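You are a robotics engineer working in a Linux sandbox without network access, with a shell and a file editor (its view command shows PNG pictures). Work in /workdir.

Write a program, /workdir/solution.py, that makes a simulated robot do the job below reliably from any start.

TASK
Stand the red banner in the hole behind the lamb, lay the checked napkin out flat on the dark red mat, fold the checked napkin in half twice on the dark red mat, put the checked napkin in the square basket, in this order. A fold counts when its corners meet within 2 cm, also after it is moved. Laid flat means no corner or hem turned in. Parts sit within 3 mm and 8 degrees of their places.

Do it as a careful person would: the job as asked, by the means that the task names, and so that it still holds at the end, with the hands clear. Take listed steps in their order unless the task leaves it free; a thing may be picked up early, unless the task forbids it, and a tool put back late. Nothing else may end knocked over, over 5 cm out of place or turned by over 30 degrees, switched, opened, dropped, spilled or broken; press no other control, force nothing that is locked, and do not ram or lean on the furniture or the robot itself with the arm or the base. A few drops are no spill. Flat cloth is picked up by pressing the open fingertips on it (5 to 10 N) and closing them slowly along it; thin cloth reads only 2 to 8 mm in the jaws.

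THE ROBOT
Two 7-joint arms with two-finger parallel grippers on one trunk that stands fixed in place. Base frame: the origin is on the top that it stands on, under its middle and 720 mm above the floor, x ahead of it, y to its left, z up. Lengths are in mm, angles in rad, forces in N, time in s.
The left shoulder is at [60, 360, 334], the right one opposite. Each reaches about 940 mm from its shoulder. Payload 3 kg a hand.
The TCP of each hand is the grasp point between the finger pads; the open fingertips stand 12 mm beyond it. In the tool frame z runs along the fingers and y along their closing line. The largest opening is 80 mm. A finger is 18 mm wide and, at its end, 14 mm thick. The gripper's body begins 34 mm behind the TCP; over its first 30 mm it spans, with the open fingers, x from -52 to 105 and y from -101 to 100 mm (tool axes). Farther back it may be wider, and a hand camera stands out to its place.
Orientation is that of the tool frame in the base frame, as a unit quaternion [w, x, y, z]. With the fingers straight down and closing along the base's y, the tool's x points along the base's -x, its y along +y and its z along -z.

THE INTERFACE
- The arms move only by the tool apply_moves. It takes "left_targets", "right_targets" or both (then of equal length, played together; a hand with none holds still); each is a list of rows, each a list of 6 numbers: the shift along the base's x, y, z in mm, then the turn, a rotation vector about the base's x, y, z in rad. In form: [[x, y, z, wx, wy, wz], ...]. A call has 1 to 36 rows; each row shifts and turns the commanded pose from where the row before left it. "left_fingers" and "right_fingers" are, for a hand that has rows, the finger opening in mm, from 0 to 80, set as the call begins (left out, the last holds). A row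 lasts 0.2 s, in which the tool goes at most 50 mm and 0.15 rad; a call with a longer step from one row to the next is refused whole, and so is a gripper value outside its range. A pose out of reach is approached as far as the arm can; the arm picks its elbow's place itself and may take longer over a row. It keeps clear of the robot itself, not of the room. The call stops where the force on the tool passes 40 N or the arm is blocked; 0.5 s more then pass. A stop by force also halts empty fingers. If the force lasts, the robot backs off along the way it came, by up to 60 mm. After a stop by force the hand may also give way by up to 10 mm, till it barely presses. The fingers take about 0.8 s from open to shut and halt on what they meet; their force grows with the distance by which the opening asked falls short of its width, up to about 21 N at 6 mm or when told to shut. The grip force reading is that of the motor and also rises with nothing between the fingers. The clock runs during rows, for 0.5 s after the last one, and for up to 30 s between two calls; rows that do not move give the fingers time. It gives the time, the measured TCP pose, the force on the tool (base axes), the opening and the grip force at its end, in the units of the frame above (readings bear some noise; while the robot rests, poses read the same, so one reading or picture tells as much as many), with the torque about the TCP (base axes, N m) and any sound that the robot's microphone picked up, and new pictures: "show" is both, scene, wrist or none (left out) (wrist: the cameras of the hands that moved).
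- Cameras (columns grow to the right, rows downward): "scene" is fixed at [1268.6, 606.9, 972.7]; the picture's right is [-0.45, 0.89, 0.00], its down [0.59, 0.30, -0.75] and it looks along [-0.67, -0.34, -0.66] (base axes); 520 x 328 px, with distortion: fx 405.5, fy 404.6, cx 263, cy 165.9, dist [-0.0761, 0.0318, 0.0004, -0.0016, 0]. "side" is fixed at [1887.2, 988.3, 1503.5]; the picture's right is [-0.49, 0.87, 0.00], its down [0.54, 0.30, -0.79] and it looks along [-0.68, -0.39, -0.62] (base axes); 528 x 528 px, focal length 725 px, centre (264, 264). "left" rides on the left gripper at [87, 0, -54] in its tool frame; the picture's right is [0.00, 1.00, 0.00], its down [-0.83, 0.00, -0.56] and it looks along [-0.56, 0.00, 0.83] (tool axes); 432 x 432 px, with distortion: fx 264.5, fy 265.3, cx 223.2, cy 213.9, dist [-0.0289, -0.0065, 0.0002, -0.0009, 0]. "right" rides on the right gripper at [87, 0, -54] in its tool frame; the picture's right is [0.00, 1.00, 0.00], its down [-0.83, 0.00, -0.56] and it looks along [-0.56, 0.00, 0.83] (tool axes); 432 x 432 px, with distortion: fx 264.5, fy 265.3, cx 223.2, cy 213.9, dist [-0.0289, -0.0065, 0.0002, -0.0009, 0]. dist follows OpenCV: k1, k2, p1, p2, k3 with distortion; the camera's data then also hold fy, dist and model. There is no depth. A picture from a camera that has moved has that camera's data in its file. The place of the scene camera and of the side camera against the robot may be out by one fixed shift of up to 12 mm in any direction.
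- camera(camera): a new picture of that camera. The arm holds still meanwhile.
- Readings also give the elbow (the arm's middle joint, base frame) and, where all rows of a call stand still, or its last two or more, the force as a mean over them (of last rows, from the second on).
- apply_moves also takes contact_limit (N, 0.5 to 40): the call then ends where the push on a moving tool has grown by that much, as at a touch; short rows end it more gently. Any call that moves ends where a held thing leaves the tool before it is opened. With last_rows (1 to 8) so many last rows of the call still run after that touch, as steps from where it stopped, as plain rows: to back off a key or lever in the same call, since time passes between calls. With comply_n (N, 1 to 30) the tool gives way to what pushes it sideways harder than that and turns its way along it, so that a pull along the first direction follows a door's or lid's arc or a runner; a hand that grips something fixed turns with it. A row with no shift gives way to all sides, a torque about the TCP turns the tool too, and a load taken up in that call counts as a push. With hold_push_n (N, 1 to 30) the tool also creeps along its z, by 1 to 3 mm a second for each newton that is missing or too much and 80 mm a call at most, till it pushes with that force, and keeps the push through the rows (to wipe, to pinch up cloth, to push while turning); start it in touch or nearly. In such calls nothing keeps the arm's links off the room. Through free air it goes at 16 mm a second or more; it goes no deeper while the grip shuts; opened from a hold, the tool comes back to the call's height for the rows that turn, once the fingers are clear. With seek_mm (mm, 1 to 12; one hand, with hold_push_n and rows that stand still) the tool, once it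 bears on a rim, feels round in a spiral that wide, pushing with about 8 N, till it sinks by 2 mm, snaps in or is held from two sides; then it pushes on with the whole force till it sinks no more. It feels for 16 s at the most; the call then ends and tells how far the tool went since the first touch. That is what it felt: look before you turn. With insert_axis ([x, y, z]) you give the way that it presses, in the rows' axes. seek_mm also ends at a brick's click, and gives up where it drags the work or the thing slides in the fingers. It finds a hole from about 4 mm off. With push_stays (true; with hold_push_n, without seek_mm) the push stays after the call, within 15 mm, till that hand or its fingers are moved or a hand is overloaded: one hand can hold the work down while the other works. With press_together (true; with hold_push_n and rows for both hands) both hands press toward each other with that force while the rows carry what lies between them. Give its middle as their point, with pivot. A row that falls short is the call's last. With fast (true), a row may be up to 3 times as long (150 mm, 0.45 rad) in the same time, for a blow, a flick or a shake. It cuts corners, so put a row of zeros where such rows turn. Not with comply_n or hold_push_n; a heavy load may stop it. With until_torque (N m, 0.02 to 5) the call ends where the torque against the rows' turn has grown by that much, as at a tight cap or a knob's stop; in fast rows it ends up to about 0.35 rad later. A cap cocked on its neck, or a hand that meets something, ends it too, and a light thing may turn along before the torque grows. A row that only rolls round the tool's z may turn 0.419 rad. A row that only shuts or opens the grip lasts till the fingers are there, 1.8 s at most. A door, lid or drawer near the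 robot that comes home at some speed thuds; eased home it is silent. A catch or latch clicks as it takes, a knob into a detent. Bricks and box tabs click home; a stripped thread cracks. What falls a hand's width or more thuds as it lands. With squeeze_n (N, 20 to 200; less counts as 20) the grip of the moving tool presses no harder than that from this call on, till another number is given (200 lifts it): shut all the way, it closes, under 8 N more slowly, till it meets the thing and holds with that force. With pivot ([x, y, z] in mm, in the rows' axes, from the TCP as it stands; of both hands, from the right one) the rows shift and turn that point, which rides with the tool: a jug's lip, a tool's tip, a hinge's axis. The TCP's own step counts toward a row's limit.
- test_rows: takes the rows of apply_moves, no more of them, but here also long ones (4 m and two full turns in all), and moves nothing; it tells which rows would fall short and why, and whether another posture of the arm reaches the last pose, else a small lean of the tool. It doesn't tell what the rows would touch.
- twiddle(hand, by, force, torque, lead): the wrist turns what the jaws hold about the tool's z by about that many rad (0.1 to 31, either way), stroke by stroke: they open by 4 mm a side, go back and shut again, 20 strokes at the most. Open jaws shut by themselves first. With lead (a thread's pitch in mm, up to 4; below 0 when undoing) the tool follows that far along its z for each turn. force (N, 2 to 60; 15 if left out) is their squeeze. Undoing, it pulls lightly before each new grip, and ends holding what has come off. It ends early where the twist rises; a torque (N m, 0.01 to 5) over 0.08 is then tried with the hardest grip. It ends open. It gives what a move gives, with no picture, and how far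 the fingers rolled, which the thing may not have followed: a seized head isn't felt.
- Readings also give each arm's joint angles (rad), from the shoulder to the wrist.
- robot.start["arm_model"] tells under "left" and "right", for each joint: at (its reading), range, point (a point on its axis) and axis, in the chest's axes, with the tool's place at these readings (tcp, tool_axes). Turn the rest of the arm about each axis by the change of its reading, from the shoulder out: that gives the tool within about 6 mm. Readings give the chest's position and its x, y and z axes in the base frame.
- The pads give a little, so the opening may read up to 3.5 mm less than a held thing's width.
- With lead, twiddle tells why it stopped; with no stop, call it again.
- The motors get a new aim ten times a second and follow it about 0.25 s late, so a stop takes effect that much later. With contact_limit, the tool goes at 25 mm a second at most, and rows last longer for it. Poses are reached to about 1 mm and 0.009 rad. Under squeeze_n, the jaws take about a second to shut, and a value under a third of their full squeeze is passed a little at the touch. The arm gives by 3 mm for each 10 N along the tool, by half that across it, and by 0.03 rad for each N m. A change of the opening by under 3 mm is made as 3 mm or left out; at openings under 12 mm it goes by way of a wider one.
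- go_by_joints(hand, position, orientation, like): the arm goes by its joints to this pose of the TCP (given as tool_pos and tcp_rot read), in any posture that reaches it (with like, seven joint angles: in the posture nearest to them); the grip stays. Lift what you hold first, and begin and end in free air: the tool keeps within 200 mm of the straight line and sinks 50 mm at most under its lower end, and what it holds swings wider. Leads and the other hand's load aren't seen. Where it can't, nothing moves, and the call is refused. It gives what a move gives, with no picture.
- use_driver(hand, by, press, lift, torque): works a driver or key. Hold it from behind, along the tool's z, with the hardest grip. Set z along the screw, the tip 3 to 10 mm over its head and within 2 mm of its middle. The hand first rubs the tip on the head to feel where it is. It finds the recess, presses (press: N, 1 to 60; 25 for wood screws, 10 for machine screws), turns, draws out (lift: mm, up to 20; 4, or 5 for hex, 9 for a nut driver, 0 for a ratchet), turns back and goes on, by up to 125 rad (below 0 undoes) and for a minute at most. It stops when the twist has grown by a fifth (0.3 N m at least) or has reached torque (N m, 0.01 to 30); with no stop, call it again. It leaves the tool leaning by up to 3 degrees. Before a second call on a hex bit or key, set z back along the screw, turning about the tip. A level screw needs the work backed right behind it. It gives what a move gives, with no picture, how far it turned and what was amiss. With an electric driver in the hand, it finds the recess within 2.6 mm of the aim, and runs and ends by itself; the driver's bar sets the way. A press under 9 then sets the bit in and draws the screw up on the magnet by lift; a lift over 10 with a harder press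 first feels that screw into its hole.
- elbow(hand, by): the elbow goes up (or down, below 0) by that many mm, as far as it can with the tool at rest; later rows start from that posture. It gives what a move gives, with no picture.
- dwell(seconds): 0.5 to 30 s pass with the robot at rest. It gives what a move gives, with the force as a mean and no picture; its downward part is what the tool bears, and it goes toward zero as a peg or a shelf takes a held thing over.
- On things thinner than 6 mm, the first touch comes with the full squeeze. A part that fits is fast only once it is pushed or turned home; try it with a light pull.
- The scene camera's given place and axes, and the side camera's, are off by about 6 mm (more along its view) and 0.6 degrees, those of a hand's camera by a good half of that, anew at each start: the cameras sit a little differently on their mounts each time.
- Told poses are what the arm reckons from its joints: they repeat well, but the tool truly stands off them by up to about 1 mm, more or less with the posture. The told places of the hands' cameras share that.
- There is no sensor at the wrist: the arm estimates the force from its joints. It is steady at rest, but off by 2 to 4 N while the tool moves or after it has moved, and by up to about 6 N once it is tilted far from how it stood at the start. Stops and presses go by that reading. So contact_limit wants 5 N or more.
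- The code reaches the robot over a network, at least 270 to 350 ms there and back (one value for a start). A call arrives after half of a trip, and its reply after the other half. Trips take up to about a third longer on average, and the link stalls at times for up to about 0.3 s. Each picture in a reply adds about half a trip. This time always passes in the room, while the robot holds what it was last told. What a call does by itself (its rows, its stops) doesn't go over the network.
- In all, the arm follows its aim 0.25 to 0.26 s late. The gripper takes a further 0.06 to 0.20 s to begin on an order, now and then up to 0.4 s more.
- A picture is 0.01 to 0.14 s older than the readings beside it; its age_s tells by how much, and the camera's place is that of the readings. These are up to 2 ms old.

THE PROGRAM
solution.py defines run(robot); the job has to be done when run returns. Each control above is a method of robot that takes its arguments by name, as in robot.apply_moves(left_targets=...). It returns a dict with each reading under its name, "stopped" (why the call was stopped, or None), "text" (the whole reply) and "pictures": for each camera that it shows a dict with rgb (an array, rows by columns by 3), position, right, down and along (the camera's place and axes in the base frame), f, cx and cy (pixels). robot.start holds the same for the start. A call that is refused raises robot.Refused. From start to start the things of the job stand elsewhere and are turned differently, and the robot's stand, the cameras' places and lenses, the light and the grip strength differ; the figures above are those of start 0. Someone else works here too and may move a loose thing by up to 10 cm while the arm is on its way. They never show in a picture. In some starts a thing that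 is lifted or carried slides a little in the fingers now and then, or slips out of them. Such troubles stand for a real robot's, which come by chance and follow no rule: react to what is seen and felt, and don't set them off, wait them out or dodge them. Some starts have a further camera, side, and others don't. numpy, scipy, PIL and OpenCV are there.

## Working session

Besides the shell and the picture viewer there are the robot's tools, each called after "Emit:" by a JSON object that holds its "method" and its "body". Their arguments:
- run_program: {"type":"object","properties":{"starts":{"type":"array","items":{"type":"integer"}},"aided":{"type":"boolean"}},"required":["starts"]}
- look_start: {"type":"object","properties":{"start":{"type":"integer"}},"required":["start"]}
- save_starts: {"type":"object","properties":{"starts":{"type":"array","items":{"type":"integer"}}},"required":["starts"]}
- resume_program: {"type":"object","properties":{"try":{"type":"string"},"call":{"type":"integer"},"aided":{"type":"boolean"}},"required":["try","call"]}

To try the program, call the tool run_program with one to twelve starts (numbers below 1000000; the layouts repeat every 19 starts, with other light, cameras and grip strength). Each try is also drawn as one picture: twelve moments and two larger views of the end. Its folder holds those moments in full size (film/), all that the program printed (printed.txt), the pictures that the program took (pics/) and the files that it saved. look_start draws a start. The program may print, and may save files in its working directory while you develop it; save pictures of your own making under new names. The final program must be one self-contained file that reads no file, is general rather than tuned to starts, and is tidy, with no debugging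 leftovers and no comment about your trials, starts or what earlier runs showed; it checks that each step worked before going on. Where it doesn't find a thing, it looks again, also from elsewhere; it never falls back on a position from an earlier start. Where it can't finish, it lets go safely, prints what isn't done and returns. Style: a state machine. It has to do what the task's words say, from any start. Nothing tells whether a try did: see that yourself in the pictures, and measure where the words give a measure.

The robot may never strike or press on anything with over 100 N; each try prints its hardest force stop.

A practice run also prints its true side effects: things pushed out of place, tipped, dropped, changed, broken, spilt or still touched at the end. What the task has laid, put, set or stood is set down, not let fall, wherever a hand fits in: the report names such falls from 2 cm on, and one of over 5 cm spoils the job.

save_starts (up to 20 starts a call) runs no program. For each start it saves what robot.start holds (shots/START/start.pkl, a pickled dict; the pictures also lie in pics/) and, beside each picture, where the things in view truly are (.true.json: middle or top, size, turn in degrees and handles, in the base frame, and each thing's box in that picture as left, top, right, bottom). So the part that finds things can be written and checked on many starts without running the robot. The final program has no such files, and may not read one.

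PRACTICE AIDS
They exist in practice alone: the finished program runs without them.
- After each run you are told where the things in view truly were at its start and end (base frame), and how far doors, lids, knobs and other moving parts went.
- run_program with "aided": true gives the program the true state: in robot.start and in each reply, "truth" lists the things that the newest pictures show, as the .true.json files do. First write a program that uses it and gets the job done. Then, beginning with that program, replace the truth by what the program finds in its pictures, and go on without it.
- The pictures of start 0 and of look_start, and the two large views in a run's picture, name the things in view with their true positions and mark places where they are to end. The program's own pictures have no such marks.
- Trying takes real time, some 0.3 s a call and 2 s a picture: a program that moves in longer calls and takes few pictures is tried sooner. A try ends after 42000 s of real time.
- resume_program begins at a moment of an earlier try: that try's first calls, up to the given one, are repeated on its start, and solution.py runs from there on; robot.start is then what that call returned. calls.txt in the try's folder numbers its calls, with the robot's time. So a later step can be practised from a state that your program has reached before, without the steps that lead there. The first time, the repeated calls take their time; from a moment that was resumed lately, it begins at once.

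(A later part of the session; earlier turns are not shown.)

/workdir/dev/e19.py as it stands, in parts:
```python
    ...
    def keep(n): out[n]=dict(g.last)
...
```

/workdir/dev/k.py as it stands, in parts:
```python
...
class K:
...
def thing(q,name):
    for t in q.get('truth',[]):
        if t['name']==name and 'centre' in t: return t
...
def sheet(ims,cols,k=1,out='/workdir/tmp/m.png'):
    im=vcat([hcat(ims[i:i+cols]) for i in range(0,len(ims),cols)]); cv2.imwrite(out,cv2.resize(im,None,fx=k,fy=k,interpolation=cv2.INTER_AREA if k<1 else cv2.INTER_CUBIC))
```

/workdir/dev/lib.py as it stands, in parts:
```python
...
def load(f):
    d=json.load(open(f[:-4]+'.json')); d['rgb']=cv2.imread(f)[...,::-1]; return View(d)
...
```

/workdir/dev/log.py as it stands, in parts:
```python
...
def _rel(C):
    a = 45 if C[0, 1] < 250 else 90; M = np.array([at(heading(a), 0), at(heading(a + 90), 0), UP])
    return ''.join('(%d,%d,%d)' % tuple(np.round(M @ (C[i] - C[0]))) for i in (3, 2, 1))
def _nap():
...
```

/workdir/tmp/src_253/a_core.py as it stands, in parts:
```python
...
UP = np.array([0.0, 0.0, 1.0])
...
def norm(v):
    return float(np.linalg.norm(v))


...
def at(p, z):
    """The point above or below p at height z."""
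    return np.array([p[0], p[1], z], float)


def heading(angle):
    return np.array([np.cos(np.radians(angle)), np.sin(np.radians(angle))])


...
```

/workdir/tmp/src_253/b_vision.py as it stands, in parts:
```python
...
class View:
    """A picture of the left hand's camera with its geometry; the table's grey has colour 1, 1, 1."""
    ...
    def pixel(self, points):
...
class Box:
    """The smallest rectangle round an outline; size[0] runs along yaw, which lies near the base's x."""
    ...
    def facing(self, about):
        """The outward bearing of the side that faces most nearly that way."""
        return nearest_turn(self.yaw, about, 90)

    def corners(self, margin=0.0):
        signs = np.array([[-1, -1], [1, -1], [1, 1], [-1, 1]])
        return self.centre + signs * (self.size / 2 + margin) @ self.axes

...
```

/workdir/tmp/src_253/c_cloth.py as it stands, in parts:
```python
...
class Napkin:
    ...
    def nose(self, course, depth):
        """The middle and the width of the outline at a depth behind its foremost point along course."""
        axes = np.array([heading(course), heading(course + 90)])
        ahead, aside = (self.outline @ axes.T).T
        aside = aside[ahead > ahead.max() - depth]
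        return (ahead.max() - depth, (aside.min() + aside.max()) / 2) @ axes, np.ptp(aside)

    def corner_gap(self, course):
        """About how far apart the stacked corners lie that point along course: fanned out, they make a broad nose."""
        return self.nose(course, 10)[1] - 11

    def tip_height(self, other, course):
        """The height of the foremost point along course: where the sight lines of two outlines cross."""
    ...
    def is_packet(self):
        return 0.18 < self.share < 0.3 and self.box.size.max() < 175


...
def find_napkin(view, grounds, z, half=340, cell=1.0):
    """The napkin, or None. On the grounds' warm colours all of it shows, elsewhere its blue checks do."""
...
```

```bash
cd /workdir; for d in runs/242_start4* runs/245_start4*; do echo $d; awk '/== tidy_top_corner/{f=1;next} /^==/{f=0} f' $d/log.txt | grep '#' | cut -c1-80 | sed -n 3,11p | awk '{printf "%s ", $0; if (NR%9==0) print ""}' | sed 's/  #[0-9]* t[0-9]* //g' | cut -c1-420; done | head -50
```

```text
runs/242_start466
r [351.0, 25.7, 50.3] F[0, 1, 0] w40.2 j0.1  r [351.9, 25.3, 17.6] F[-1, -1, 2] w40.2 j0.1  r [356.0, 21.4, 17.4] F[0, 1, 3] w27.9 j0.1  r [360.4, 17.6, 17.4] F[1, -1, 2] w16.1 j0.1  r [364.5, 13.0, 17.3] F[-2, 0, 3] w2.5 j0.1  r [359.8, 17.7, 17.4] F[1, 0, 2] w17.7 j0.1  r [354.7, 22.7, 17.3] F[1, 0, 3] w32.7 j0.1  r [349.3, 27.9, 17.5] F[1, 0, 3] w47.9 j0.1  r [348.1, 28.4, 199.5] F[1, 1, -1] w47.7 j0.2  
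runs/242_start467
r [349.7, 22.5, 50.4] F[1, 0, 1] w40.3 j0.1  r [350.0, 22.3, 17.5] F[-1, 0, 4] w40.3 j0.1  r [353.8, 17.9, 17.4] F[1, 2, 2] w26.2 j0.1  r [358.2, 13.4, 17.3] F[2, 2, 4] w13.2 j0.1  r [361.8, 8.6, 17.5] F[1, 3, 4] w2.6 j0.1  r [357.4, 13.6, 17.5] F[2, -1, 3] w17.8 j0.1  r [351.3, 19.9, 17.3] F[2, 0, 4] w32.4 j0.1  r [346.6, 24.8, 17.2] F[2, -2, 5] w48.7 j0.1  r [346.0, 24.3, 200.0] F[1, 0, 1] w48.5 j0.2  
runs/242_start468
r [349.0, 22.9, 50.7] F[-1, -1, 1] w40.5 j0.1  r [348.5, 21.7, 17.4] F[-1, -3, 6] w40.5 j0.1  r [352.8, 16.8, 17.7] F[0, 0, 3] w26.7 j0.1  r [356.2, 11.9, 17.4] F[-1, 0, 3] w14.0 j0.1  r [360.8, 7.5, 17.5] F[-2, 0, 3] w2.4 j0.1  r [356.7, 12.7, 17.6] F[0, -3, 4] w17.6 j0.1  r [351.4, 17.9, 17.5] F[1, -2, 4] w32.4 j0.1  r [346.6, 24.4, 17.5] F[1, -1, 4] w47.5 j0.1  r [345.6, 24.1, 200.1] F[0, 0, 0] w47.5 j0.1  
runs/242_start469
r [346.3, 24.6, 50.5] F[-3, 0, 1] w39.6 j0.2  r [346.8, 25.4, 18.2] F[-2, -1, 4] w39.6 j0.1  r [350.5, 22.1, 17.9] F[-2, 0, 7] w26.0 j0.1  r [355.6, 17.4, 17.8] F[-2, -2, 6] w13.2 j0.1  r [359.8, 13.0, 17.9] F[-2, 0, 7] w2.8 j0.1  r [355.5, 17.2, 18.0] F[1, -4, 6] w17.8 j0.1  r [350.0, 22.8, 17.9] F[0, -2, 7] w33.0 j0.1  r [344.5, 28.0, 17.7] F[1, -1, 8] w48.4 j0.1  r [343.6, 27.8, 199.8] F[0, 0, 1] w48.0 j0.3  
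runs/242_start470
r [365.5, 28.6, 49.4] F[-1, -1, 1] w40.3 j0.6  r [364.2, 27.5, 17.3] F[0, -1, 3] w40.3 j0.6  r [368.7, 22.8, 17.6] F[-1, 0, 4] w27.4 j0.6  r [372.9, 18.2, 17.5] F[-2, 1, 4] w13.9 j0.6  r [377.0, 14.0, 17.5] F[-2, 0, 4] w2.6 j0.6  r [373.0, 18.9, 17.8] F[1, -1, 5] w17.6 j0.6  r [367.6, 24.0, 17.5] F[1, -1, 4] w32.5 j0.6  r [362.7, 29.2, 17.6] F[2, -2, 4] w48.3 j0.6  r [361.6, 29.5, 199.4] F[-1, 0, 0] w48.5 j1.2  
runs/242_start471
r [350.5, 21.5, 51.1] F[1, 1, -1] w40.3 j0.1  r [349.9, 23.0, 17.8] F[-2, 0, 6] w40.0 j0.0  r [354.2, 18.9, 17.8] F[-2, 1, 3] w27.3 j0.0  r [358.5, 14.2, 17.6] F[-2, 2, 1] w15.4 j0.0  r [363.0, 9.4, 17.8] F[-2, 0, 3] w2.6 j0.0  r [358.2, 14.3, 17.7] F[1, -1, 2] w17.7 j0.0  r [352.9, 19.9, 17.6] F[1, -3, 4] w32.5 j0.0  r [348.4, 25.6, 17.6] F[2, -3, 6] w48.1 j0.0  r [347.1, 25.3, 199.6] F[-1, -2, -2] w47.6 j0.1  
runs/242_start472
r [346.8, 26.3, 49.8] F[-2, -1, 0] w40.2 j0.2  r [346.6, 26.0, 17.6] F[0, -2, 3] w40.2 j0.1  r [350.5, 22.3, 17.3] F[-3, 0, 3] w28.0 j0.1  r [355.6, 17.7, 17.5] F[-3, -2, 3] w15.7 j0.1  r [359.7, 13.3, 17.5] F[-2, -1, 2] w2.4 j0.1  r [354.4, 18.3, 17.6] F[0, -3, 3] w17.5 j0.1  r [349.5, 23.2, 17.5] F[0, -4, 3] w32.5 j0.1  r [344.3, 28.5, 17.5] F[-1, -4, 3] w48.3 j0.1  r [343.3, 28.8, 200.4] F[0, -2, -1] w48.3 j0.3  
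runs/242_start473
r [348.8, 21.3, 50.3] F[-3, -1, 1] w39.8 j0.1  r [348.1, 23.2, 17.5] F[-1, 0, 2] w39.8 j0.1  r [353.1, 18.0, 17.4] F[-2, 0, 6] w26.0 j0.1  r [356.9, 14.4, 17.3] F[-3, 2, 4] w13.8 j0.1  r [361.0, 9.7, 17.2] F[-3, -1, 4] w2.6 j0.1  r [356.5, 14.0, 17.4] F[-1, -3, 5] w17.7 j0.1  r [350.5, 19.4, 17.3] F[-2, -2, 4] w32.5 j0.1  r [345.2, 24.9, 17.4] F[0, -2, 4] w47.3 j0.1  r [344.8, 25.4, 199.8] F[-1, 0, 0] w47.6 j0.2  
runs/242_start474
r [350.4, 23.8, 50.4] F[1, 0, 0] w40.5 j0.1  r [349.3, 24.8, 17.4] F[1, 0, 1] w40.5 j0.1  r [353.9, 20.2, 17.3] F[-1, 1, 3] w27.9 j0.1  r [358.2, 16.0, 17.6] F[0, 2, 3] w15.3 j0.1  r [362.6, 11.7, 17.7] F[-3, 2, 2] w2.6 j0.1  r [357.8, 16.6, 17.6] F[1, -1, 2] w17.7 j0.1  r [353.1, 21.6, 17.4] F[2, -1, 2] w32.6 j0.1  r [347.5, 27.7, 17.5] F[0, 0, 2] w47.6 j0.1  r [347.2, 27.4, 199.9] F[1, 1, -1] w47.8 j0.2  
runs/242_start475
r [350.4, 27.3, 50.7] F[-2, -2, 1] w40.0 j0.1  r [350.5, 27.0, 17.5] F[-2, 0, 4] w40.0 j0.1  r [354.6, 23.4, 17.4] F[-2, -1, 4] w27.4 j0.1  r [359.2, 18.5, 17.4] F[-2, 0, 5] w14.0 j0.0  r [363.3, 14.0, 17.5] F[-2, -1, 4] w2.5 j0.0  r [358.7, 19.2, 17.5] F[0, -3, 6] w17.6 j0.0  r [353.3, 24.7, 17.6] F[0, -3, 4] w32.4 j0.0  r [348.4, 30.1, 17.4] F[0, -3, 4] w47.5 j0.0  r [347.5, 29.7, 199.9] F[1, -2, 2] w47.5 j0.1  
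runs/242_start481
r [349.8, 96.3, 50.4] F[1, 0, 0] w39.8 j0.2  r [349.1, 97.5, 17.6] F[0, -1, 3] w39.8 j0.2  r [353.3, 93.4, 17.6] F[1, 1, 2] w25.2 j0.2  r [357.2, 88.9, 17.8] F[-1, 2, 3] w15.2 j0.2  r [361.5, 83.7, 17.7] F[-1, 1, 3] w2.5 j0.2  r [357.0, 88.6, 17.7] F[2, -2, 3] w17.5 j0.2  r [352.0, 94.9, 17.6] F[1, -1, 3] w32.5 j0.2  r [347.0, 99.7, 17.6] F[3, -2, 3] w47.5 j0.2  r [346.4, 100.6, 200.1] F[1, 0, -2] w47.5 j0.4  
runs/242_start484
r [337.8, 95.7, 51.6] F[2, 1, 0] w40.0 j0.2  r [338.2, 96.0, 17.5] F[1, 2, 4] w40.0 j0.2  r [342.1, 91.6, 17.3] F[-1, 4, 5] w27.2 j0.2  r [346.2, 87.6, 17.3] F[-2, 5, 4] w15.1 j0.2  r [350.8, 82.4, 17.3] F[0, 2, 4] w2.5 j0.2  r [346.7, 87.1, 17.4] F[3, 0, 4] w17.6 j0.2  r [340.7, 93.1, 17.4] F[3, -2, 5] w32.5 j0.2  r [335.8, 98.1, 17.3] F[3, 0, 4] w47.6 j0.2  r [334.8, 98.8, 199.0] F[1, 2, 2] w47.6 j0.3  
runs/245_start476
r [350.7, 24.2, 50.4] F[0, 2, 0] w39.8 j0.1  r [349.4, 24.4, 17.6] F[0, 0, 2] w39.8 j0.1  r [353.2, 20.0, 17.4] F[-1, 3, 3] w27.3 j0.1  r [358.3, 15.2, 17.5] F[0, 2, 4] w15.0 j0.1  r [362.0, 11.3, 17.4] F[-1, 1, 4] w2.5 j0.1  r [357.5, 15.8, 17.5] F[2, 0, 4] w17.5 j0.1  r [352.4, 21.4, 17.5] F[2, -1, 4] w32.5 j0.1  r [347.0, 27.1, 17.4] F[3, -2, 4] w47.4 j0.1  r [346.3, 27.2, 199.7] F[1, 1, -1] w47.5 j0.2  
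runs/245_start477
r [364.9, 33.5, 50.8] F[0, 2, 1] w39.6 j0.2  r [363.8, 35.1, 17.6] F[-2, -1, 6] w39.5 j0.2  r [368.0, 31.3, 17.8] F[-1, 1, 6] w26.0 j0.2  r [372.0, 26.7, 17.8] F[-2, 3, 6] w14.8 j0.2  r [375.9, 21.6, 17.6] F[-1, 2, 5] w2.7 j0.2  r [372.4, 26.0, 17.6] F[0, -2, 5] w17.6 j0.2  r [366.8, 32.4, 17.6] F[0, 1, 5] w32.8 j0.2  r [362.3, 37.7, 17.7] F[1, 0, 6] w47.6 j0.2  r [360.9, 38.2, 199.0] F[-2, 2, 0] w47.7 j0.3  
runs/245_start478
r [350.7, 23.9, 50.4] F[-1, 1, 3] w40.0 j0.2  r [350.4, 22.9, 17.5] F[-1, 0, 2] w40.0 j0.1  r [354.7, 19.4, 17.4] F[-3, 1, 4] w27.3 j0.1  r [359.3, 14.6, 17.6] F[-4, 1, 5] w14.6 j0.1  r [364.2, 10.7, 17.6] F[-4, 1, 5] w2.7 j0.1  r [358.8, 15.2, 17.5] F[0, -2, 3] w17.6 j0.1  r [353.2, 20.2, 17.5] F[2, -2, 3] w32.5 j0.1  r [347.9, 25.1, 17.6] F[1, -1, 4] w47.5 j0.1  r [347.0, 25.3, 200.0] F[-1, 0, 0] w47.5 j0.2  
runs/245_start479
r [349.2, 2.4, 50.5] F[1, -1, 0] w39.9 j-0.0  r [349.3, 3.5, 17.6] F[1, -2, 2] w39.9 j-0.0  r [353.8, -0.9, 17.6] F[1, -2, 3] w27.6 j-0.0  r [358.4, -5.2, 17.4] F[0, -1, 4] w14.1 j-0.0  r [362.8, -9.2, 17.6] F[2, 0, 4] w2.7 j-0.0  r [357.7, -4.1, 17.4] F[2, -1, 3] w17.4 j-0.0  r [352.8, 0.0, 17.4] F[2, -2, 3] w32.4 j-0.0  r [347.2, 5.8, 17.4] F[1, -1, 4] w47.4 j-0.0  r [346.8, 5.5, 200.3] F[2, -1, 1] w47.4 j0.0  
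runs/245_start480
r [370.4, 43.4, 50.6] F[-1, 1, 1] w40.6 j0.2  r [370.3, 44.0, 17.5] F[0, 2, 4] w40.0 j0.1  r [374.5, 39.1, 17.6] F[0, 2, 4] w27.2 j0.1  r [378.8, 34.3, 17.7] F[0, 2, 6] w14.6 j0.1  r [382.5, 29.7, 17.8] F[-1, 2, 6] w2.5 j0.1  r [378.1, 35.2, 17.7] F[1, 1, 5] w17.4 j0.1  r [373.6, 40.4, 17.5] F[1, 0, 5] w32.5 j0.1  r [368.0, 46.0, 17.4] F[1, 0, 5] w47.9 j0.1  r [367.4, 46.3, 200.4] F[1, 2, 2] w47.6 j0.3  
runs/245_start482
r [353.9, 23.2, 51.9] F[1, -2, 1] w39.6 j0.1  r [353.0, 22.4, 17.4] F[-2, -4, 10] w39.6 j0.0  r [357.2, 18.0, 17.3] F[1, -2, 3] w26.8 j0.0  r [361.5, 14.0, 17.6] F[0, -2, 3] w14.2 j0.0  r [365.8, 9.5, 17.4] F[-1, -2, 5] w2.6 j0.0  r [361.1, 14.1, 17.3] F[1, -2, 6] w17.3 j0.0  r [356.7, 19.5, 17.4] F[2, -3, 6] w33.2 j0.0  r [351.0, 24.6, 17.2] F[3, -2, 6] w48.6 j0.0  r [349.9, 25.4, 199.4] F[1, 0, -1] w48.2 j0.1  
runs/245_start483
r [350.4, 26.9, 49.8] F[-1, 0, 0] w40.5 j0.1  r [350.9, 25.3, 17.7] F[0, -1, 3] w40.5 j0.1  r [354.7, 20.8, 17.7] F[0, 0, 2] w27.9 j0.1  r [358.3, 16.7, 17.9] F[-2, 1, 2] w13.9 j0.1  r [363.7, 11.7, 17.9] F[-1, 0, 3] w1.9 j0.1  r [360.1, 15.7, 17.9] F[1, -1, 3] w13.4 j0.1  r [356.1, 19.1, 17.7] F[1, -1, 3] w25.3 j0.1  r [352.3, 23.4, 17.8] F[1, -2, 3] w36.2 j0.1  r [347.7, 27.3, 17.5] F[0, -1, 2] w47.9 j0.1  
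runs/245_start485
r [348.4, 23.0, 50.4] F[0, -2, 1] w40.2 j0.1  r [348.7, 23.3, 17.5] F[0, -2, 4] w40.2 j0.1  r [352.6, 19.1, 17.3] F[-2, 0, 2] w26.9 j0.1  r [357.5, 14.4, 17.7] F[-2, -1, 4] w14.7 j0.1  r [361.4, 10.0, 17.4] F[-2, -1, 4] w2.8 j0.1  r [356.7, 14.5, 17.5] F[1, -4, 3] w17.8 j0.0  r [351.4, 20.0, 17.4] F[2, -2, 3] w32.5 j0.0  r [346.3, 25.3, 17.5] F[2, -3, 2] w47.6 j0.0  r [345.6, 25.9, 199.6] F[0, -1, -1] w47.6 j0.1  
runs/245_start486
r [363.6, 11.1, 51.4] F[-1, -1, -1] w39.9 j0.2  r [364.3, 10.5, 17.2] F[-3, 0, 5] w39.9 j0.1  r [368.7, 6.7, 17.5] F[-3, 2, 4] w27.7 j0.1  r [373.3, 2.0, 17.3] F[0, 0, 6] w14.1 j0.1  r [377.5, -1.8, 17.3] F[-2, 2, 3] w2.7 j0.1  r [372.4, 2.7, 17.3] F[1, 1, 3] w17.5 j0.1  r [367.3, 7.0, 17.3] F[0, 0, 4] w32.7 j0.1  r [361.9, 12.5, 17.2] F[1, 1, 3] w48.6 j0.1  r [360.8, 12.4, 199.8] F[-1, 0, -1] w48.6 j0.2  
runs/245_start487
r [351.1, 26.1, 50.1] F[-2, 2, 2] w40.3 j0.1  r [349.1, 26.5, 17.1] F[0, 0, 6] w40.3 j0.1  r [353.0, 22.6, 17.2] F[-2, 4, 6] w26.7 j0.1  r [357.2, 18.6, 17.2] F[-1, 3, 6] w13.5 j0.1  r [362.0, 14.1, 17.2] F[0, 2, 6] w2.6 j0.1  r [357.3, 18.9, 17.2] F[2, 0, 5] w17.5 j0.1  r [351.9, 24.0, 17.3] F[1, -1, 6] w32.7 j0.1  r [346.5, 29.8, 17.4] F[1, 2, 5] w47.2 j0.1  r [345.6, 29.1, 198.8] F[0, 2, 0] w47.5 j0.2  
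```

```bash
cd /workdir; cat dev/iv.py; sed -n 36,100p src/c_cloth.py; ls runs/253_start507/pics | grep png | tail -14 | tr '\n' ' '; echo;  ls runs/253_start508/pics | grep png | tail -26 | tr '\n' ' '; cat runs/253_start507/pics/150_left.json 2>/dev/null | head -c 600
```

```text
# iv.py RUN[:starts] [scale]: plan views of every inspection that differs from the one before
from k import *
a=sys.argv[1].split(':'); run=int(a[0]); rows=[]; S=int((sys.argv+[0,0])[2] or 170)
for s in (map(int,a[1].split(',')) if len(a)>1 else starts(run)):
    k=K(run,s); ims=[]; L=open('/workdir/runs/%03d_start%d/log.txt'%(run,s)).read().split('\n')
    acts=[(int(l.split()[-1]),l.split()[1]) for l in L if l.startswith('==') and 'inspect' not in l and 'check_b' not in l]; shots={}
    for n,st,q in k.keep:
        if st in ('inspect_napkin','check_basket'): shots[([(0,'')]+[x for x in acts if x[0]<n])[-1]]=(n,q)
    for (c,name),(n,q) in shots.items():
        v=View(q,k.white,k.err); t=thing(q,'checked napkin'); N=find_napkin(v,[k.mat],5.3); c=N.box.centre if N else v.origin
        half=230 if N is None or N.box.size.max()>220 else 130
        P=Plan(v,at(c,5),half,1); im=u8(P.rgb)
        im=cv2.resize(np.ascontiguousarray(im.transpose(1,0,2)),(S,S),interpolation=cv2.INTER_AREA)
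        if t:
            for i,p in enumerate(t['own_corners']): cv2.circle(im,tuple(((np.array(p[:2])-P.low)*S/2/half)[::-1].astype(int).tolist()),2,(0,255,0),-1)
        cv2.putText(im,'%d %s %d'%(s,name[:6],n),(3,12),0,0.4,(0,255,255),1); ims.append(im)
    ims=eval('ims[%s]'%(sys.argv+[':']*3)[3]) if len(sys.argv)>3 else ims
    for i in range(0,len(ims),1420//S): rows.append(hcat(ims[i:i+1420//S]))
PER=int(sys.argv[4]) if len(sys.argv)>4 else 1
cv2.imwrite('/workdir/tmp/m.png',vcat([hcat(rows[i:i+PER]) for i in range(0,len(rows),PER)]))


class Napkin:
    """The napkin's outline from above, taken to lie at one level: anticlockwise points, a millimetre apart."""

    def __init__(self, view, level, outline, whole):
        self.view, self.level, self.whole = view, level, whole
        smooth = ndimage.gaussian_filter1d(outline, 2.0, axis=0, mode='wrap')
        self.outline = resample(np.r_[smooth, smooth[:1]], 1.0)
        self.share = area(self.outline) / NAPKIN_SIDE ** 2
        self.box = Box(self.outline)

    def corners(self):
        """The places at which the outline juts out sharply."""
        ahead, behind = (np.roll(self.outline, shift, 0) - self.outline for shift in (-20, 20))
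        angle = np.degrees(np.arctan2(*behind.T[::-1]) - np.arctan2(*ahead.T[::-1])) % 360
        sharpest = angle == ndimage.minimum_filter1d(angle, 41, mode='wrap')
        return [Corner(self.outline, index) for index in np.flatnonzero(sharpest & (angle < 130))]

    def nose(self, course, depth):
        """The middle and the width of the outline at a depth behind its foremost point along course."""
        axes = np.array([heading(course), heading(course + 90)])
        ahead, aside = (self.outline @ axes.T).T
        aside = aside[ahead > ahead.max() - depth]
        return (ahead.max() - depth, (aside.min() + aside.max()) / 2) @ axes, np.ptp(aside)

    def corner_gap(self, course):
        """About how far apart the stacked corners lie that point along course: fanned out, they make a broad nose."""
        return self.nose(course, 10)[1] - 11

    def tip_height(self, other, course):
        """The height of the foremost point along course: where the sight lines of two outlines cross."""
        lines = []
        for napkin in (self, other):
            eye, tip = napkin.view.origin, (napkin.outline @ heading(course)).max()
            slope = (tip - eye[:2] @ heading(course)) / (eye[2] - napkin.level)
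            lines.append((tip + slope * napkin.level, slope))
        return np.divide(*np.subtract(*lines))

    def corner_toward(self, direction):
        return Corner(self.outline, int(np.argmax(self.outline @ direction)))

    def stretch(self, first, second):
        """The outline from one corner on to another."""
        count = (second.index - first.index) % len(self.outline) + 1
        return np.roll(self.outline, -first.index, 0)[:count]

    def side(self, facing):
        """The side whose outward bearing is nearest to facing."""
        return Side(self, *(self.corner_toward(heading(self.box.facing(facing) + turn)) for turn in (-45, 45)))

    def sides(self):
        return [self.side(self.box.yaw + turn) for turn in (0, 90, 180, 270)]

    def best_hem(self, facing):
        """The stretch within reach that looks most like a whole hem and faces that way, or None."""
        sides = [Side(self, a, b) for a, b in permutations(self.corners(), 2)]
        hems = [s for s in sides if 200 < s.length < 320 and s.flaw() < 140 * self.share and s.in_reach()]
        return min(hems, default=None, key=lambda s: s.flaw() - 25 * heading(s.facing) @ heading(facing))

    def diagonal(self):
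        """Grips for two corners that lie so far apart that they are opposite ones, or None."""
        first, second = (self.corner_toward(sign * self.box.axes[np.argmax(self.box.size)]) for sign in (1, -1))
        grips = [(c.point + 32 * c.inward, left_of(c.inward)) for c in (first, second)]
        return grips if within_press(grips) and norm(first.point - second.point) > 365 else None
135_left.png 146_left.png 147_left.png 148_left.png 174_left.png 175_left.png 176_left.png 184_left.png 185_left.png 186_left.png 187_left.png 189_left.png 199_left.png 200_left.png 
088_left.png 104_left.png 121_left.png 122_left.png 139_left.png 140_left.png 148_left.png 149_left.png 151_left.png 152_left.png 162_left.png 163_left.png 165_left.png 190_left.png 191_left.png 192_left.png 197_left.png 198_left.png 199_left.png 207_left.png 208_left.png 209_left.png 210_left.png 211_left.png 221_left.png 222_left.png 
```

```bash
cd /workdir; cat > tmp/v.py <<'EOF'
import cv2,numpy as np,sys
rows=[]
for spec in sys.argv[1:]:
    d,ns=spec.split(':'); ims=[]
    for n in ns.split(','):
        im=cv2.imread(f'/workdir/runs/{d}/pics/{n}_left.png')[60:330,90:360]
        cv2.putText(im,d[-3:]+' '+n,(3,14),0,0.5,(0,255,255),1); ims.append(im)
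    rows.append(np.hstack(ims))
W=max(r.shape[1] for r in rows)
cv2.imwrite('/workdir/tmp/m.png',np.vstack([np.pad(r,((0,0),(0,W-r.shape[1]),(0,0))) for r in rows]))
EOF
python3 tmp/v.py 253_start507:148,176,186,200 253_start508:165,192,199,209,222
```

```text
(no output)
```

View /workdir/tmp/m.png

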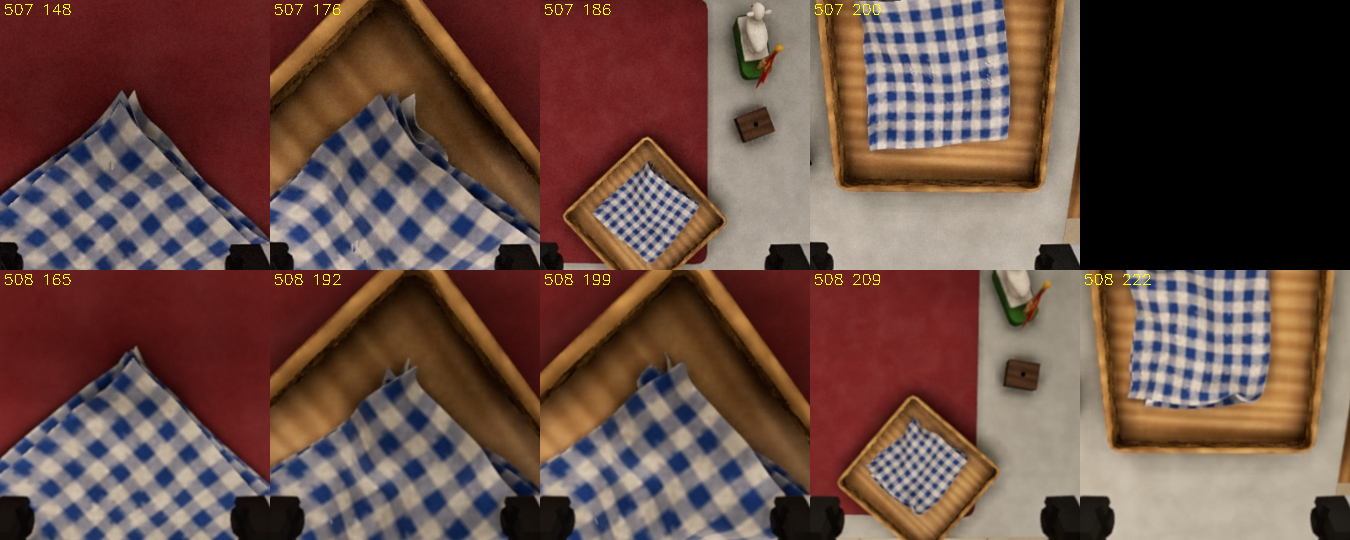

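```bash
cd /workdir; sed -i 's/\[60:330,90:360\]/[100:235,155:290].repeat(2,0).repeat(2,1)/' tmp/v.py; for s in 504 511 513 515; do ls runs/253_start$s/pics | grep png | tail -12 | cut -c1-3| tr '\n' ' '; echo; done; python3 tmp/v.py 253_start507:175,176,184,185 253_start508:192,198,199,208; cat runs/253_start507/pics/185_left.json
```

```text
160 161 186 187 188 193 194 195 196 197 207 209 
136 147 149 150 176 177 178 179 180 181 192 193 
134 135 146 148 149 173 175 176 177 178 188 189 
165 176 177 178 202 203 205 206 207 217 226 227 
{"position": [500.9, 29.4, 149.1], "right": [-0.0806, 0.9967, 0.0072], "down": [0.9667, 0.0764, 0.2443], "along": [0.2429, 0.0267, -0.9697], "f": 264.5, "cx": 223.2, "cy": 213.9, "fy": 265.3, "dist": [-0.0289, -0.0065, 0.0002, -0.0009, 0], "model": "radial", "age_s": 0.04}
```

View /workdir/tmp/m.png

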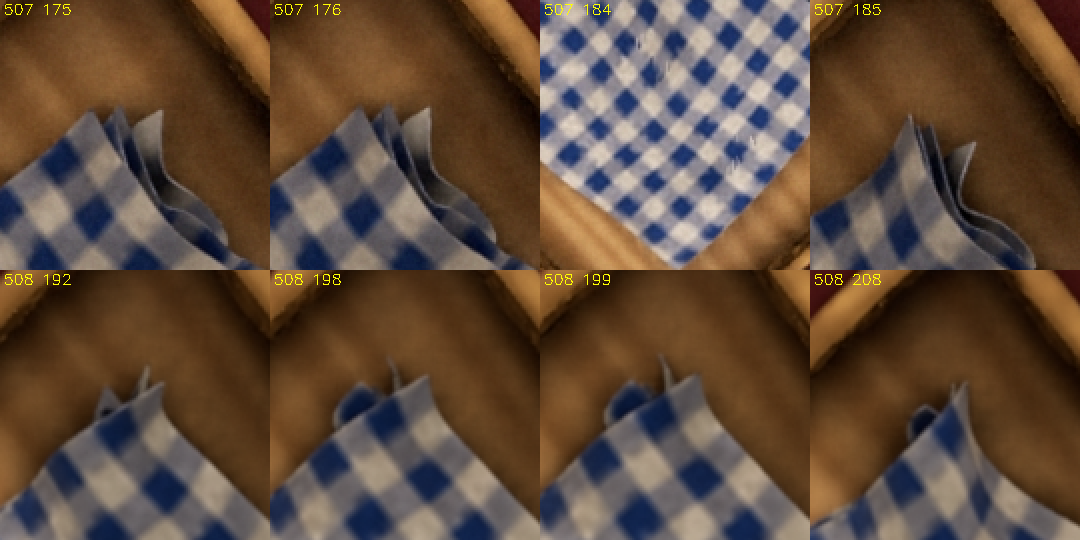

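```bash
cd /workdir; cat dev/k.py; cat dev/ph2.py | head -40; sed -n 168,195p src/c_cloth.py; sed -n 1,75p src/b_vision.py; nproc
```

```text
import pickle,glob,sys
import os
if os.path.exists("/workdir/tmp/m.png") and "keep" not in os.environ: os.remove("/workdir/tmp/m.png")
for f in sorted(glob.glob('/workdir/src/[a-z]_*.py')): exec(open(f).read())
np.set_printoptions(precision=1,suppress=True,linewidth=200)
class K:
    def __init__(s,run,start):
        s.white,s.err,mat,s.keep=pickle.load(open('/workdir/runs/%03d_start%d/keep.pkl'%(run,start),'rb')); s.err=s.err if s.err.ndim>1 else np.array([s.err,np.zeros(3)]); s.mat=None if mat is None else Box(mat)
    def reps(s,state): return [q for n,st,q in s.keep if st==state and 'left' in q['pictures']]
    def views(s,state): return [View(q,s.white,s.err) for q in s.reps(state)]
    def call(s,c): return [View(q,s.white,s.err) for n,st,q in s.keep if n==c][0]
def starts(run): return sorted(int(f.split('start')[1].split('/')[0]) for f in glob.glob('/workdir/runs/%03d_*/keep.pkl'%run))
def thing(q,name):
    for t in q.get('truth',[]):
        if t['name']==name and 'centre' in t: return t
def hcat(ims):
    H=max(i.shape[0] for i in ims); return np.hstack([cv2.copyMakeBorder(i,0,H-i.shape[0],0,4,0) for i in ims])
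def vcat(ims):
    W=max(i.shape[1] for i in ims); return np.vstack([cv2.copyMakeBorder(i,0,4,0,W-i.shape[1],0) for i in ims])
def u8(rgb,t=None):
    im=np.ascontiguousarray(np.clip(rgb*160,0,255).astype(np.uint8)[...,::-1])
    if t is not None: cv2.putText(im,str(t),(3,14),0,0.5,(0,255,255),1)
    return im
def sheet(ims,cols,k=1,out='/workdir/tmp/m.png'):
    im=vcat([hcat(ims[i:i+cols]) for i in range(0,len(ims),cols)]); cv2.imwrite(out,cv2.resize(im,None,fx=k,fy=k,interpolation=cv2.INTER_AREA if k<1 else cv2.INTER_CUBIC))
from k import *
import re
def phase(v,p,along,inw,z=5.3):
    s=np.arange(-37.5,37.5,0.5); g=p+s[:,None,None]*along+np.arange(-6,13.)[None,:,None]*inw
    rgb,_=v.sample(np.dstack([g,np.full(g.shape[:2],z)])); r=rgb[...,0].mean(1)
    c=((r-r.mean())*np.hanning(len(s))*np.exp(2j*np.pi*s/18.75)).sum()
    return np.angle(c)/2/np.pi*18.75  # where the bright stripe's centre is
out=[]
for d in sorted(glob.glob('/workdir/runs/*_start*')):
    n=int(d.split('/')[-1][:3]); s=int(d.split('start')[1])
    if n not in (106,112,130,134,136,137): continue
    L=open(d+'/log.txt').read(); m=re.search(r'== fold_once after call (\d+)',L)
    if not m: continue
    k=K(n,s); c=int(m[1]); b=L[m.end():]
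    q=[q for nn,st,q in k.keep if nn<=c][-1]; v=View(q,k.white,k.err); N=find_napkin(v,[k.mat],5.3)
    o=[]
    for f in (0,180):
        p,al=N.side(f).middle_grip(12); y=al*np.sign(al[1]); o.append(nearest_turn(phase(v,p,y,left_of(al))+4.7,0,18.75))
    h=re.search(r'3-0 (\S+) 2-1 (\S+)',b); j=re.search(r'l \[[^\]]*1(?:69|70|71)\.\d\].*?w([\d.]+).*?w([\d.]+)',b)
    out.append('%d %+.1f %+.1f %s %s'%(s,*o,j and j[1]+','+j[2],h and h[1]+h[2]))
for i in range(0,len(out),2): print(' | '.join(out[i:i+2]))
        return [(point + depth * adjoining + inset * own, unit(adjoining + left_of(self.along)))
                for point, adjoining, own in ends]


def find_napkin(view, grounds, z, half=340, cell=1.0):
    """The napkin, or None. On the grounds' warm colours all of it shows, elsewhere its blue checks do."""
    plan = Plan(view, at(view.origin, z), half, cell)
    r, _, b = channels(plan.rgb)
    on_ground = np.any([plan.within(ground.corners(-10)) for ground in grounds if ground], 0)
    checks = plan.closed(is_blue(plan.rgb) & plan.seen, 22)
    cloth = plan.opened(np.where(on_ground, (b > 0.8 * r) & plan.seen, checks), 5)
    for outline in plan.outlines(cloth)[:4]:
        inside = plan.within(outline)
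        if area(outline) > 5000 and checks[inside].mean() > 0.6 and np.percentile(r[inside], 85) > 0.5:
            rim = ndimage.binary_dilation(inside, iterations=3)
            return Napkin(view, z, outline, whole=bool(plan.seen[rim].all()))
    return None


# ---------------------------------------------------------------- pictures

class View:
    """A picture of the left hand's camera with its geometry; the table's grey has colour 1, 1, 1."""

    def __init__(self, reply, white, mount_error):
        picture = reply['pictures'][LEFT]
        w, x, y, z = reply['left_tcp_rot']
        self.tool_rotation = Rotation.from_quat([x, y, z, w]).as_matrix()
        self.tool_position = np.array(reply['left_tool_pos'], float)
        self.pads = self.tool_position + self.tool_rotation @ PADS_IN_TOOL
        shift, tilt = mount_error @ self.tool_rotation.T
        tilt = Rotation.from_rotvec(tilt)
        self.origin = self.pads + tilt.apply(picture['position'] + shift - self.pads)
        self.axes = tilt.apply([picture['right'], picture['down'], picture['along']])
        self.focal = picture['f']
        self.lens = np.array([[self.focal, 0, picture['cx']],
                              [0, picture.get('fy') or self.focal, picture['cy']], [0, 0, 1.0]])
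        dist = picture.get('dist')
        self.dist = np.zeros(5) if dist is None else np.array(dist, float)
        self.rgb = cv2.GaussianBlur((np.asarray(picture['rgb']) / white).astype(np.float32), (0, 0), 0.6)
        self.clear = self._past_fingers(reply['left_gripper_width'])

    def _past_fingers(self, opening):
        """The pixels that the hand itself does not hide."""
        clear = np.ones(self.rgb.shape[:2], np.uint8)
        half = opening / 2 - 4
        tips = np.array([[11.0, -half, 13.0], [11.0, half, 13.0]]) @ self.tool_rotation.T
        (left, row), (right, _) = self.pixel(self.tool_position + tips).astype(int)
        clear[row:, :left] = clear[row:, right:] = clear[row + 115:] = 0
        return clear

    def pixel(self, points):
        local = (np.asarray(points, float) - self.origin) @ self.axes.T
        depth = np.maximum(local[..., 2], 1e-3)
        x, y = np.clip(local[..., 0] / depth, -3, 3), np.clip(local[..., 1] / depth, -3, 3)
        k1, k2, p1, p2, k3 = self.dist
        r2 = np.minimum(x * x + y * y, 2.0)
        gain = 1 + r2 * (k1 + r2 * (k2 + r2 * k3))
        bent = np.stack([x * gain + 2 * p1 * x * y + p2 * (r2 + 2 * x * x),
                         y * gain + 2 * p2 * x * y + p1 * (r2 + 2 * y * y)], -1)
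        return bent * np.diag(self.lens)[:2] + self.lens[:2, 2]

    def ray(self, pixels):
        pixels = np.asarray(pixels, float)
        flat = cv2.undistortPoints(pixels.reshape(-1, 1, 2), self.lens, self.dist).reshape(-1, 2)
        rays = np.c_[flat, np.ones(len(flat))] @ self.axes
        return (rays / np.linalg.norm(rays, axis=1, keepdims=True)).reshape(pixels.shape[:-1] + (3,))

    def on_level(self, pixels, z):
        rays = self.ray(pixels)
        return self.origin + rays * (z - self.origin[2]) / np.minimum(rays[..., 2:], -1e-3)

    def scale(self, point):
        """Pixels per mm at a point."""
        return self.focal / max((point - self.origin) @ self.axes[2], 1.0)

    def sample(self, grid):
        """The colours at a grid of points, and which of the points are in clear view."""
        u, v = np.moveaxis(self.pixel(grid).astype(np.float32), -1, 0)
        return (cv2.remap(self.rgb, u, v, cv2.INTER_LINEAR),
                cv2.remap(self.clear, u, v, cv2.INTER_NEAREST) > 0)


class Plan:
    """A square of a view, redrawn from straight above at the level of its centre."""

    def __init__(self, view, centre, half, cell=1.0):
        self.low, self.cell = np.asarray(centre[:2], float) - half, cell
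        ticks = np.arange(0, 2 * half, cell)
        x, y = np.meshgrid(ticks + self.low[0], ticks + self.low[1])
        self.rgb, self.seen = view.sample(np.dstack([x, y, np.full_like(x, centre[2])]))

2
```

```bash
cd /workdir/dev; cat > ds.py <<'EOF'
# collects (top view, close view, truth) of every check_corners
from k import *
out=[]
for d in sorted(glob.glob('/workdir/runs/*_start*/keep.pkl')):
    n=int(d.split('/')[-2][:3]); s=int(d.split('start')[1].split('/')[0])
    if n<int(sys.argv[1]): continue
    try: k=K(n,s)
    except Exception as e: continue
    ks=[(c,q) for c,st,q in k.keep if st=='check_corners' and 'left' in q['pictures']]
    for (c0,q0),(c1,q1) in zip(ks,ks[1:]):
        if c1-c0<=2 and q1['pictures']['left']['position'][2]<170 and q0['pictures']['left']['position'][2]>250:
            t=thing(q1,'checked napkin'); b=thing(q1,'square basket') or thing(q0,'square basket')
            if not t: continue
            C=np.array(t['own_corners']); B=None
            if b and norm(np.array(b['centre'][:2])-t['centre'][:2])<60: B=Box(np.array(b['centre'][:2])+220/np.sqrt(2)*heading(b['yaw']+np.arange(45,360,90)).T)
            out.append(dict(id=(n,s,c1),q0=q0,q1=q1,white=k.white,err=k.err,mat=k.mat.corners(),basket=B and B.corners(),C=C))
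pickle.dump(out,open('/workdir/tmp/cs.pkl','wb')); print(len(out),sum(o['basket'] is not None for o in out))
EOF
python3 ds.py 181; cat > dv.py <<'EOF'
from k import *
D=pickle.load(open('/workdir/tmp/cs.pkl','rb')); R=[]
for o in D:
    v0,v1=(View(o[q],o['white'],o['err']) for q in ('q0','q1')); mat=Box(o['mat']); B=None if o['basket'] is None else Box(o['basket'])
    top=find_napkin(v0,[mat,B],5.3)
    if not top or not top.is_packet(): continue
    course=top.box.facing(45)+135; g=9 if B else 4
    cl=find_napkin(v1,[mat,B],g+2.6,120,0.5)
    if not cl: continue
    C=o['C']; Q=max(norm(a-b) for a in C for b in C); M=np.array([at(heading(course),0),at(heading(course+90),0),UP])
    R.append(dict(o,top=top,cl=cl,course=course,Q=Q,S=np.ptp(C@M.T,axis=0),gap=cl.corner_gap(course),raised=cl.tip_height(top,course)-cl.level,B=B,v1=v1,v0=v0,g=g))
if __name__=='__main__':
    for nm,sel in (('mat',lambda r:not r['B']),('basket',lambda r:r['B'])):
        X=[r for r in R if sel(r)]; Q=np.array([r['Q'] for r in X]); G=np.array([max(r['gap'],r['raised']) for r in X])
        print(nm,len(X),'Q>20',(Q>20).sum(),'err mean %.1f sd %.1f'%((Q-G).mean(),(Q-G).std()))
        for lo,hi in ((-9,9),(9,11),(11,13),(13,15),(15,17),(17,99)):
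            m=(G>lo)&(G<=hi); print('  G',lo,hi,'n',m.sum(),'Q>18',(Q[m]>18).sum(),'Q>20',(Q[m]>20).sum())
        for r in X:
            if r['Q']>18 and max(r['gap'],r['raised'])<15: print('   ',r['id'],'Q%.0f'%r['Q'],r['S'].round(),'g%.0f r%.0f'%(r['gap'],r['raised']))
EOF
python3 dv.py
```

```text
289 143
mat 146 Q>20 18 err mean 3.0 sd 8.7
  G -9 9 n 74 Q>18 7 Q>20 4
  G 9 11 n 26 Q>18 0 Q>20 0
  G 11 13 n 13 Q>18 2 Q>20 1
  G 13 15 n 8 Q>18 3 Q>20 2
  G 15 17 n 9 Q>18 3 Q>20 3
  G 17 99 n 16 Q>18 10 Q>20 8
    (181, 388, 118) Q19 [19. 10.  7.] g1 r-199
    (182, 390, 87) Q18 [ 2. 10. 18.] g8 r9
    (208, 411, 90) Q18 [ 8. 12. 12.] g11 r-4
    (218, 414, 99) Q43 [20. 13. 36.] g7 r-3
    (222, 435, 90) Q23 [ 6.  9. 23.] g8 r14
    (223, 431, 96) Q23 [ 4.  5. 22.] g8 r8
    (223, 432, 91) Q20 [10.  6. 17.] g14 r9
    (224, 435, 42) Q30 [28. 10.  5.] g8 r0
    (230, 435, 55) Q38 [24.  7. 29.] g5 r2
    (242, 469, 108) Q22 [10. 19.  5.] g12 r3
    (242, 484, 102) Q21 [10. 17.  7.] g14 r2
    (248, 486, 34) Q18 [18.  8.  5.] g6 r7
basket 142 Q>20 30 err mean 6.1 sd 12.2
  G -9 9 n 70 Q>18 4 Q>20 2
  G 9 11 n 14 Q>18 2 Q>20 1
  G 11 13 n 19 Q>18 3 Q>20 0
  G 13 15 n 13 Q>18 7 Q>20 6
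  G 15 17 n 10 Q>18 8 Q>20 5
  G 17 99 n 16 Q>18 16 Q>20 16
    (182, 390, 132) Q20 [11.  7. 17.] g7 r14
    (208, 406, 123) Q18 [10.  8. 14.] g5 r12
    (218, 415, 126) Q18 [ 5. 15.  9.] g7 r-1
    (222, 431, 124) Q19 [16. 12.  4.] g5 r-3
    (242, 467, 137) Q28 [ 9. 16. 23.] g6 r14
    (242, 468, 141) Q23 [ 8. 22. 11.] g15 r-5
    (242, 475, 137) Q19 [ 5. 16. 11.] g13 r2
    (243, 467, 3) Q28 [ 9. 16. 23.] g7 r14
    (243, 467, 18) Q19 [10. 12. 14.] g14 r7
    (244, 467, 3) Q28 [ 9. 16. 23.] g6 r14
    (245, 476, 160) Q22 [13. 19.  4.] g6 r1
    (245, 476, 166) Q22 [13. 19.  2.] g6 r-1
    (245, 482, 191) Q24 [16. 17.  4.] g11 r-2
    (245, 487, 149) Q20 [ 3. 20.  1.] g14 r-3
    (245, 503, 167) Q18 [ 9. 16.  1.] g12 r-2
    (247, 471, 10) Q20 [13. 16.  5.] g10 r-1
```

```bash
cd /workdir/dev; cat > dw.py <<'EOF'
from dv import *
def tips(r,th,dep=22):
    o=r['cl'].outline; a=o@heading(r['course']); o=o[a>a.max()-dep]
    return [o[np.argmax(o@heading(r['course']+t))] for t in (-th,th)]
def auc(x,y): return np.mean(x[y][:,None]>x[~y][None])
if __name__=='__main__':
  for nm,X in (('basket',[r for r in R if r['B'] and r['Q']<45]),('all',[r for r in R if r['Q']<45])):
    Q=np.array([r['Q'] for r in X]); F={}
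    for d in (4,7,10,14,18): F['w%d'%d]=np.array([r['cl'].nose(r['course'],d)[1] for r in X])
    for th in (20,25,30,35): F['t%d'%th]=np.array([norm(np.subtract(*tips(r,th))) for r in X])
    ra=F['ra']=np.clip([r['raised'] for r in X],0,40)
    F['cur']=np.maximum(F['w10']-11,ra)
    for th in (25,30,35):
        F['mx%d'%th]=np.maximum(F['cur'],F['t%d'%th])
        F['hy%d'%th]=np.hypot(np.maximum(F['w10']-11,F['t%d'%th]),ra)
        F['hyb%d'%th]=np.hypot(np.maximum(F['w10']-11,F['t%d'%th]-2),ra+2)
    F['hy']=np.hypot(F['w10']-11,ra)
    print(nm,len(X))
    for k,x in F.items():
        bad=np.sort(x[Q>19]); print('  %s auc %.3f corr %.2f'%(k,auc(x,Q>19),np.corrcoef(x,Q)[0,1]),'lowest bad',bad[:6].round(),'good over third %.2f'%np.mean(x[Q<=19]>=bad[2]))
EOF
python3 dw.py
```

```text
basket 141
  w4 auc 0.584 corr 0.39 lowest bad [6. 7. 8. 8. 8. 8.] good over third 0.92
  w7 auc 0.710 corr 0.50 lowest bad [ 9. 12. 12. 12. 13. 13.] good over third 0.78
  w10 auc 0.742 corr 0.51 lowest bad [15. 16. 17. 17. 17. 17.] good over third 0.61
  w14 auc 0.746 corr 0.45 lowest bad [22. 22. 22. 23. 23. 23.] good over third 0.65
  w18 auc 0.645 corr 0.28 lowest bad [28. 30. 30. 31. 31. 31.] good over third 0.71
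  t20 auc 0.658 corr 0.48 lowest bad [1. 1. 1. 1. 2. 2.] good over third 0.96
  t25 auc 0.674 corr 0.49 lowest bad [2. 2. 2. 2. 2. 2.] good over third 0.91
  t30 auc 0.638 corr 0.41 lowest bad [2. 2. 2. 2. 2. 2.] good over third 0.93
  t35 auc 0.752 corr 0.38 lowest bad [2. 3. 4. 4. 4. 7.] good over third 0.82
  ra auc 0.590 corr 0.43 lowest bad [0. 0. 0. 0. 0. 0.] good over third 1.00
  cur auc 0.919 corr 0.66 lowest bad [ 6.  6. 10. 11. 13. 14.] good over third 0.27
  mx25 auc 0.901 corr 0.66 lowest bad [ 6.  6. 10. 12. 14. 14.] good over third 0.36
  hy25 auc 0.896 corr 0.69 lowest bad [ 6.  6. 10. 12. 15. 15.] good over third 0.51
  hyb25 auc 0.898 corr 0.69 lowest bad [ 6.  6. 10. 11. 14. 15.] good over third 0.56
  mx30 auc 0.888 corr 0.61 lowest bad [ 6.  6. 10. 12. 14. 14.] good over third 0.40
  hy30 auc 0.883 corr 0.63 lowest bad [ 6.  6. 10. 12. 15. 16.] good over third 0.53
  hyb30 auc 0.890 corr 0.64 lowest bad [ 6.  6. 10. 11. 15. 16.] good over third 0.56
  mx35 auc 0.907 corr 0.48 lowest bad [13. 14. 14. 14. 14. 15.] good over third 0.19
  hy35 auc 0.921 corr 0.53 lowest bad [13. 16. 16. 17. 17. 18.] good over third 0.17
  hyb35 auc 0.926 corr 0.54 lowest bad [11. 16. 17. 17. 18. 18.] good over third 0.12
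  hy auc 0.906 corr 0.68 lowest bad [ 6.  6. 10. 11. 13. 14.] good over third 0.41
all 287
  w4 auc 0.551 corr 0.25 lowest bad [6. 7. 7. 7. 8. 8.] good over third 0.94
  w7 auc 0.660 corr 0.36 lowest bad [ 9.  9. 12. 12. 12. 12.] good over third 0.87
  w10 auc 0.715 corr 0.38 lowest bad [12. 15. 16. 16. 17. 17.] good over third 0.88
  w14 auc 0.700 corr 0.33 lowest bad [15. 22. 22. 22. 23. 23.] good over third 0.82
  w18 auc 0.638 corr 0.24 lowest bad [28. 30. 30. 31. 31. 31.] good over third 0.85
  t20 auc 0.639 corr 0.33 lowest bad [1. 1. 1. 1. 1. 1.] good over third 0.95
  t25 auc 0.646 corr 0.34 lowest bad [1. 2. 2. 2. 2. 2.] good over third 0.91
  t30 auc 0.655 corr 0.35 lowest bad [2. 2. 2. 2. 2. 2.] good over third 0.95
  t35 auc 0.744 corr 0.36 lowest bad [2. 3. 3. 3. 4. 4.] good over third 0.91
  ra auc 0.580 corr 0.34 lowest bad [0. 0. 0. 0. 0. 0.] good over third 1.00
  cur auc 0.849 corr 0.46 lowest bad [1. 5. 6. 6. 7. 8.] good over third 0.84
  mx25 auc 0.856 corr 0.46 lowest bad [5. 6. 6. 7. 8. 8.] good over third 0.86
  hy25 auc 0.856 corr 0.48 lowest bad [ 5.  6.  6.  7.  8. 10.] good over third 0.89
  hyb25 auc 0.857 corr 0.49 lowest bad [ 6.  6.  6.  8.  8. 10.] good over third 0.89
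  mx30 auc 0.852 corr 0.45 lowest bad [5. 6. 6. 7. 8. 8.] good over third 0.87
  hy30 auc 0.854 corr 0.47 lowest bad [ 5.  6.  6.  7.  8. 10.] good over third 0.91
  hyb30 auc 0.858 corr 0.48 lowest bad [ 6.  6.  6.  8.  8. 10.] good over third 0.91
  mx35 auc 0.866 corr 0.41 lowest bad [ 5.  7.  8.  8. 13. 14.] good over third 0.67
  hy35 auc 0.878 corr 0.44 lowest bad [ 5.  7.  8. 12. 13. 16.] good over third 0.74
  hyb35 auc 0.883 corr 0.45 lowest bad [ 6.  8.  8. 11. 13. 16.] good over third 0.74
  hy auc 0.845 corr 0.49 lowest bad [1. 5. 6. 6. 7. 8.] good over third 0.88
```

```bash
cd /workdir/dev; cat > dg.py <<'EOF'
from dw import *
X=[r for r in R if r['B'] and 16.5<r['Q']<30 and max(r['gap'],r['raised'])<17]; ims=[]; seen=set()
for r in X:
    key=(r['id'][1],tuple(r['S'].round()))
    if key in seen: continue
    seen.add(key); v=r['v1']; px=v.pixel(r['C']); c=px.mean(0).astype(int)
    im=u8(v.rgb)[c[1]-25:c[1]+45,c[0]-35:c[0]+35]; im=cv2.resize(im,None,fx=2.2,fy=2.2,interpolation=cv2.INTER_CUBIC)
    for p in px: cv2.circle(im,tuple(((p-c+(35.5,25.5))*2.2).astype(int).tolist()),2,(0,255,0),-1)
    cv2.putText(im,'%d Q%.0f g%.0f t%.0f r%.0f'%(r['id'][0],r['Q'],r['gap'],norm(np.subtract(*tips(r,30))),r['raised']),(1,11),0,0.38,(0,255,255),1)
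    cv2.putText(im,'%d,%d,%d'%tuple(r['S']),(1,150),0,0.45,(0,0,255),1); ims.append(im)
sheet(ims[:36],9)
EOF
python3 dg.py
```

```text
(no output)
```

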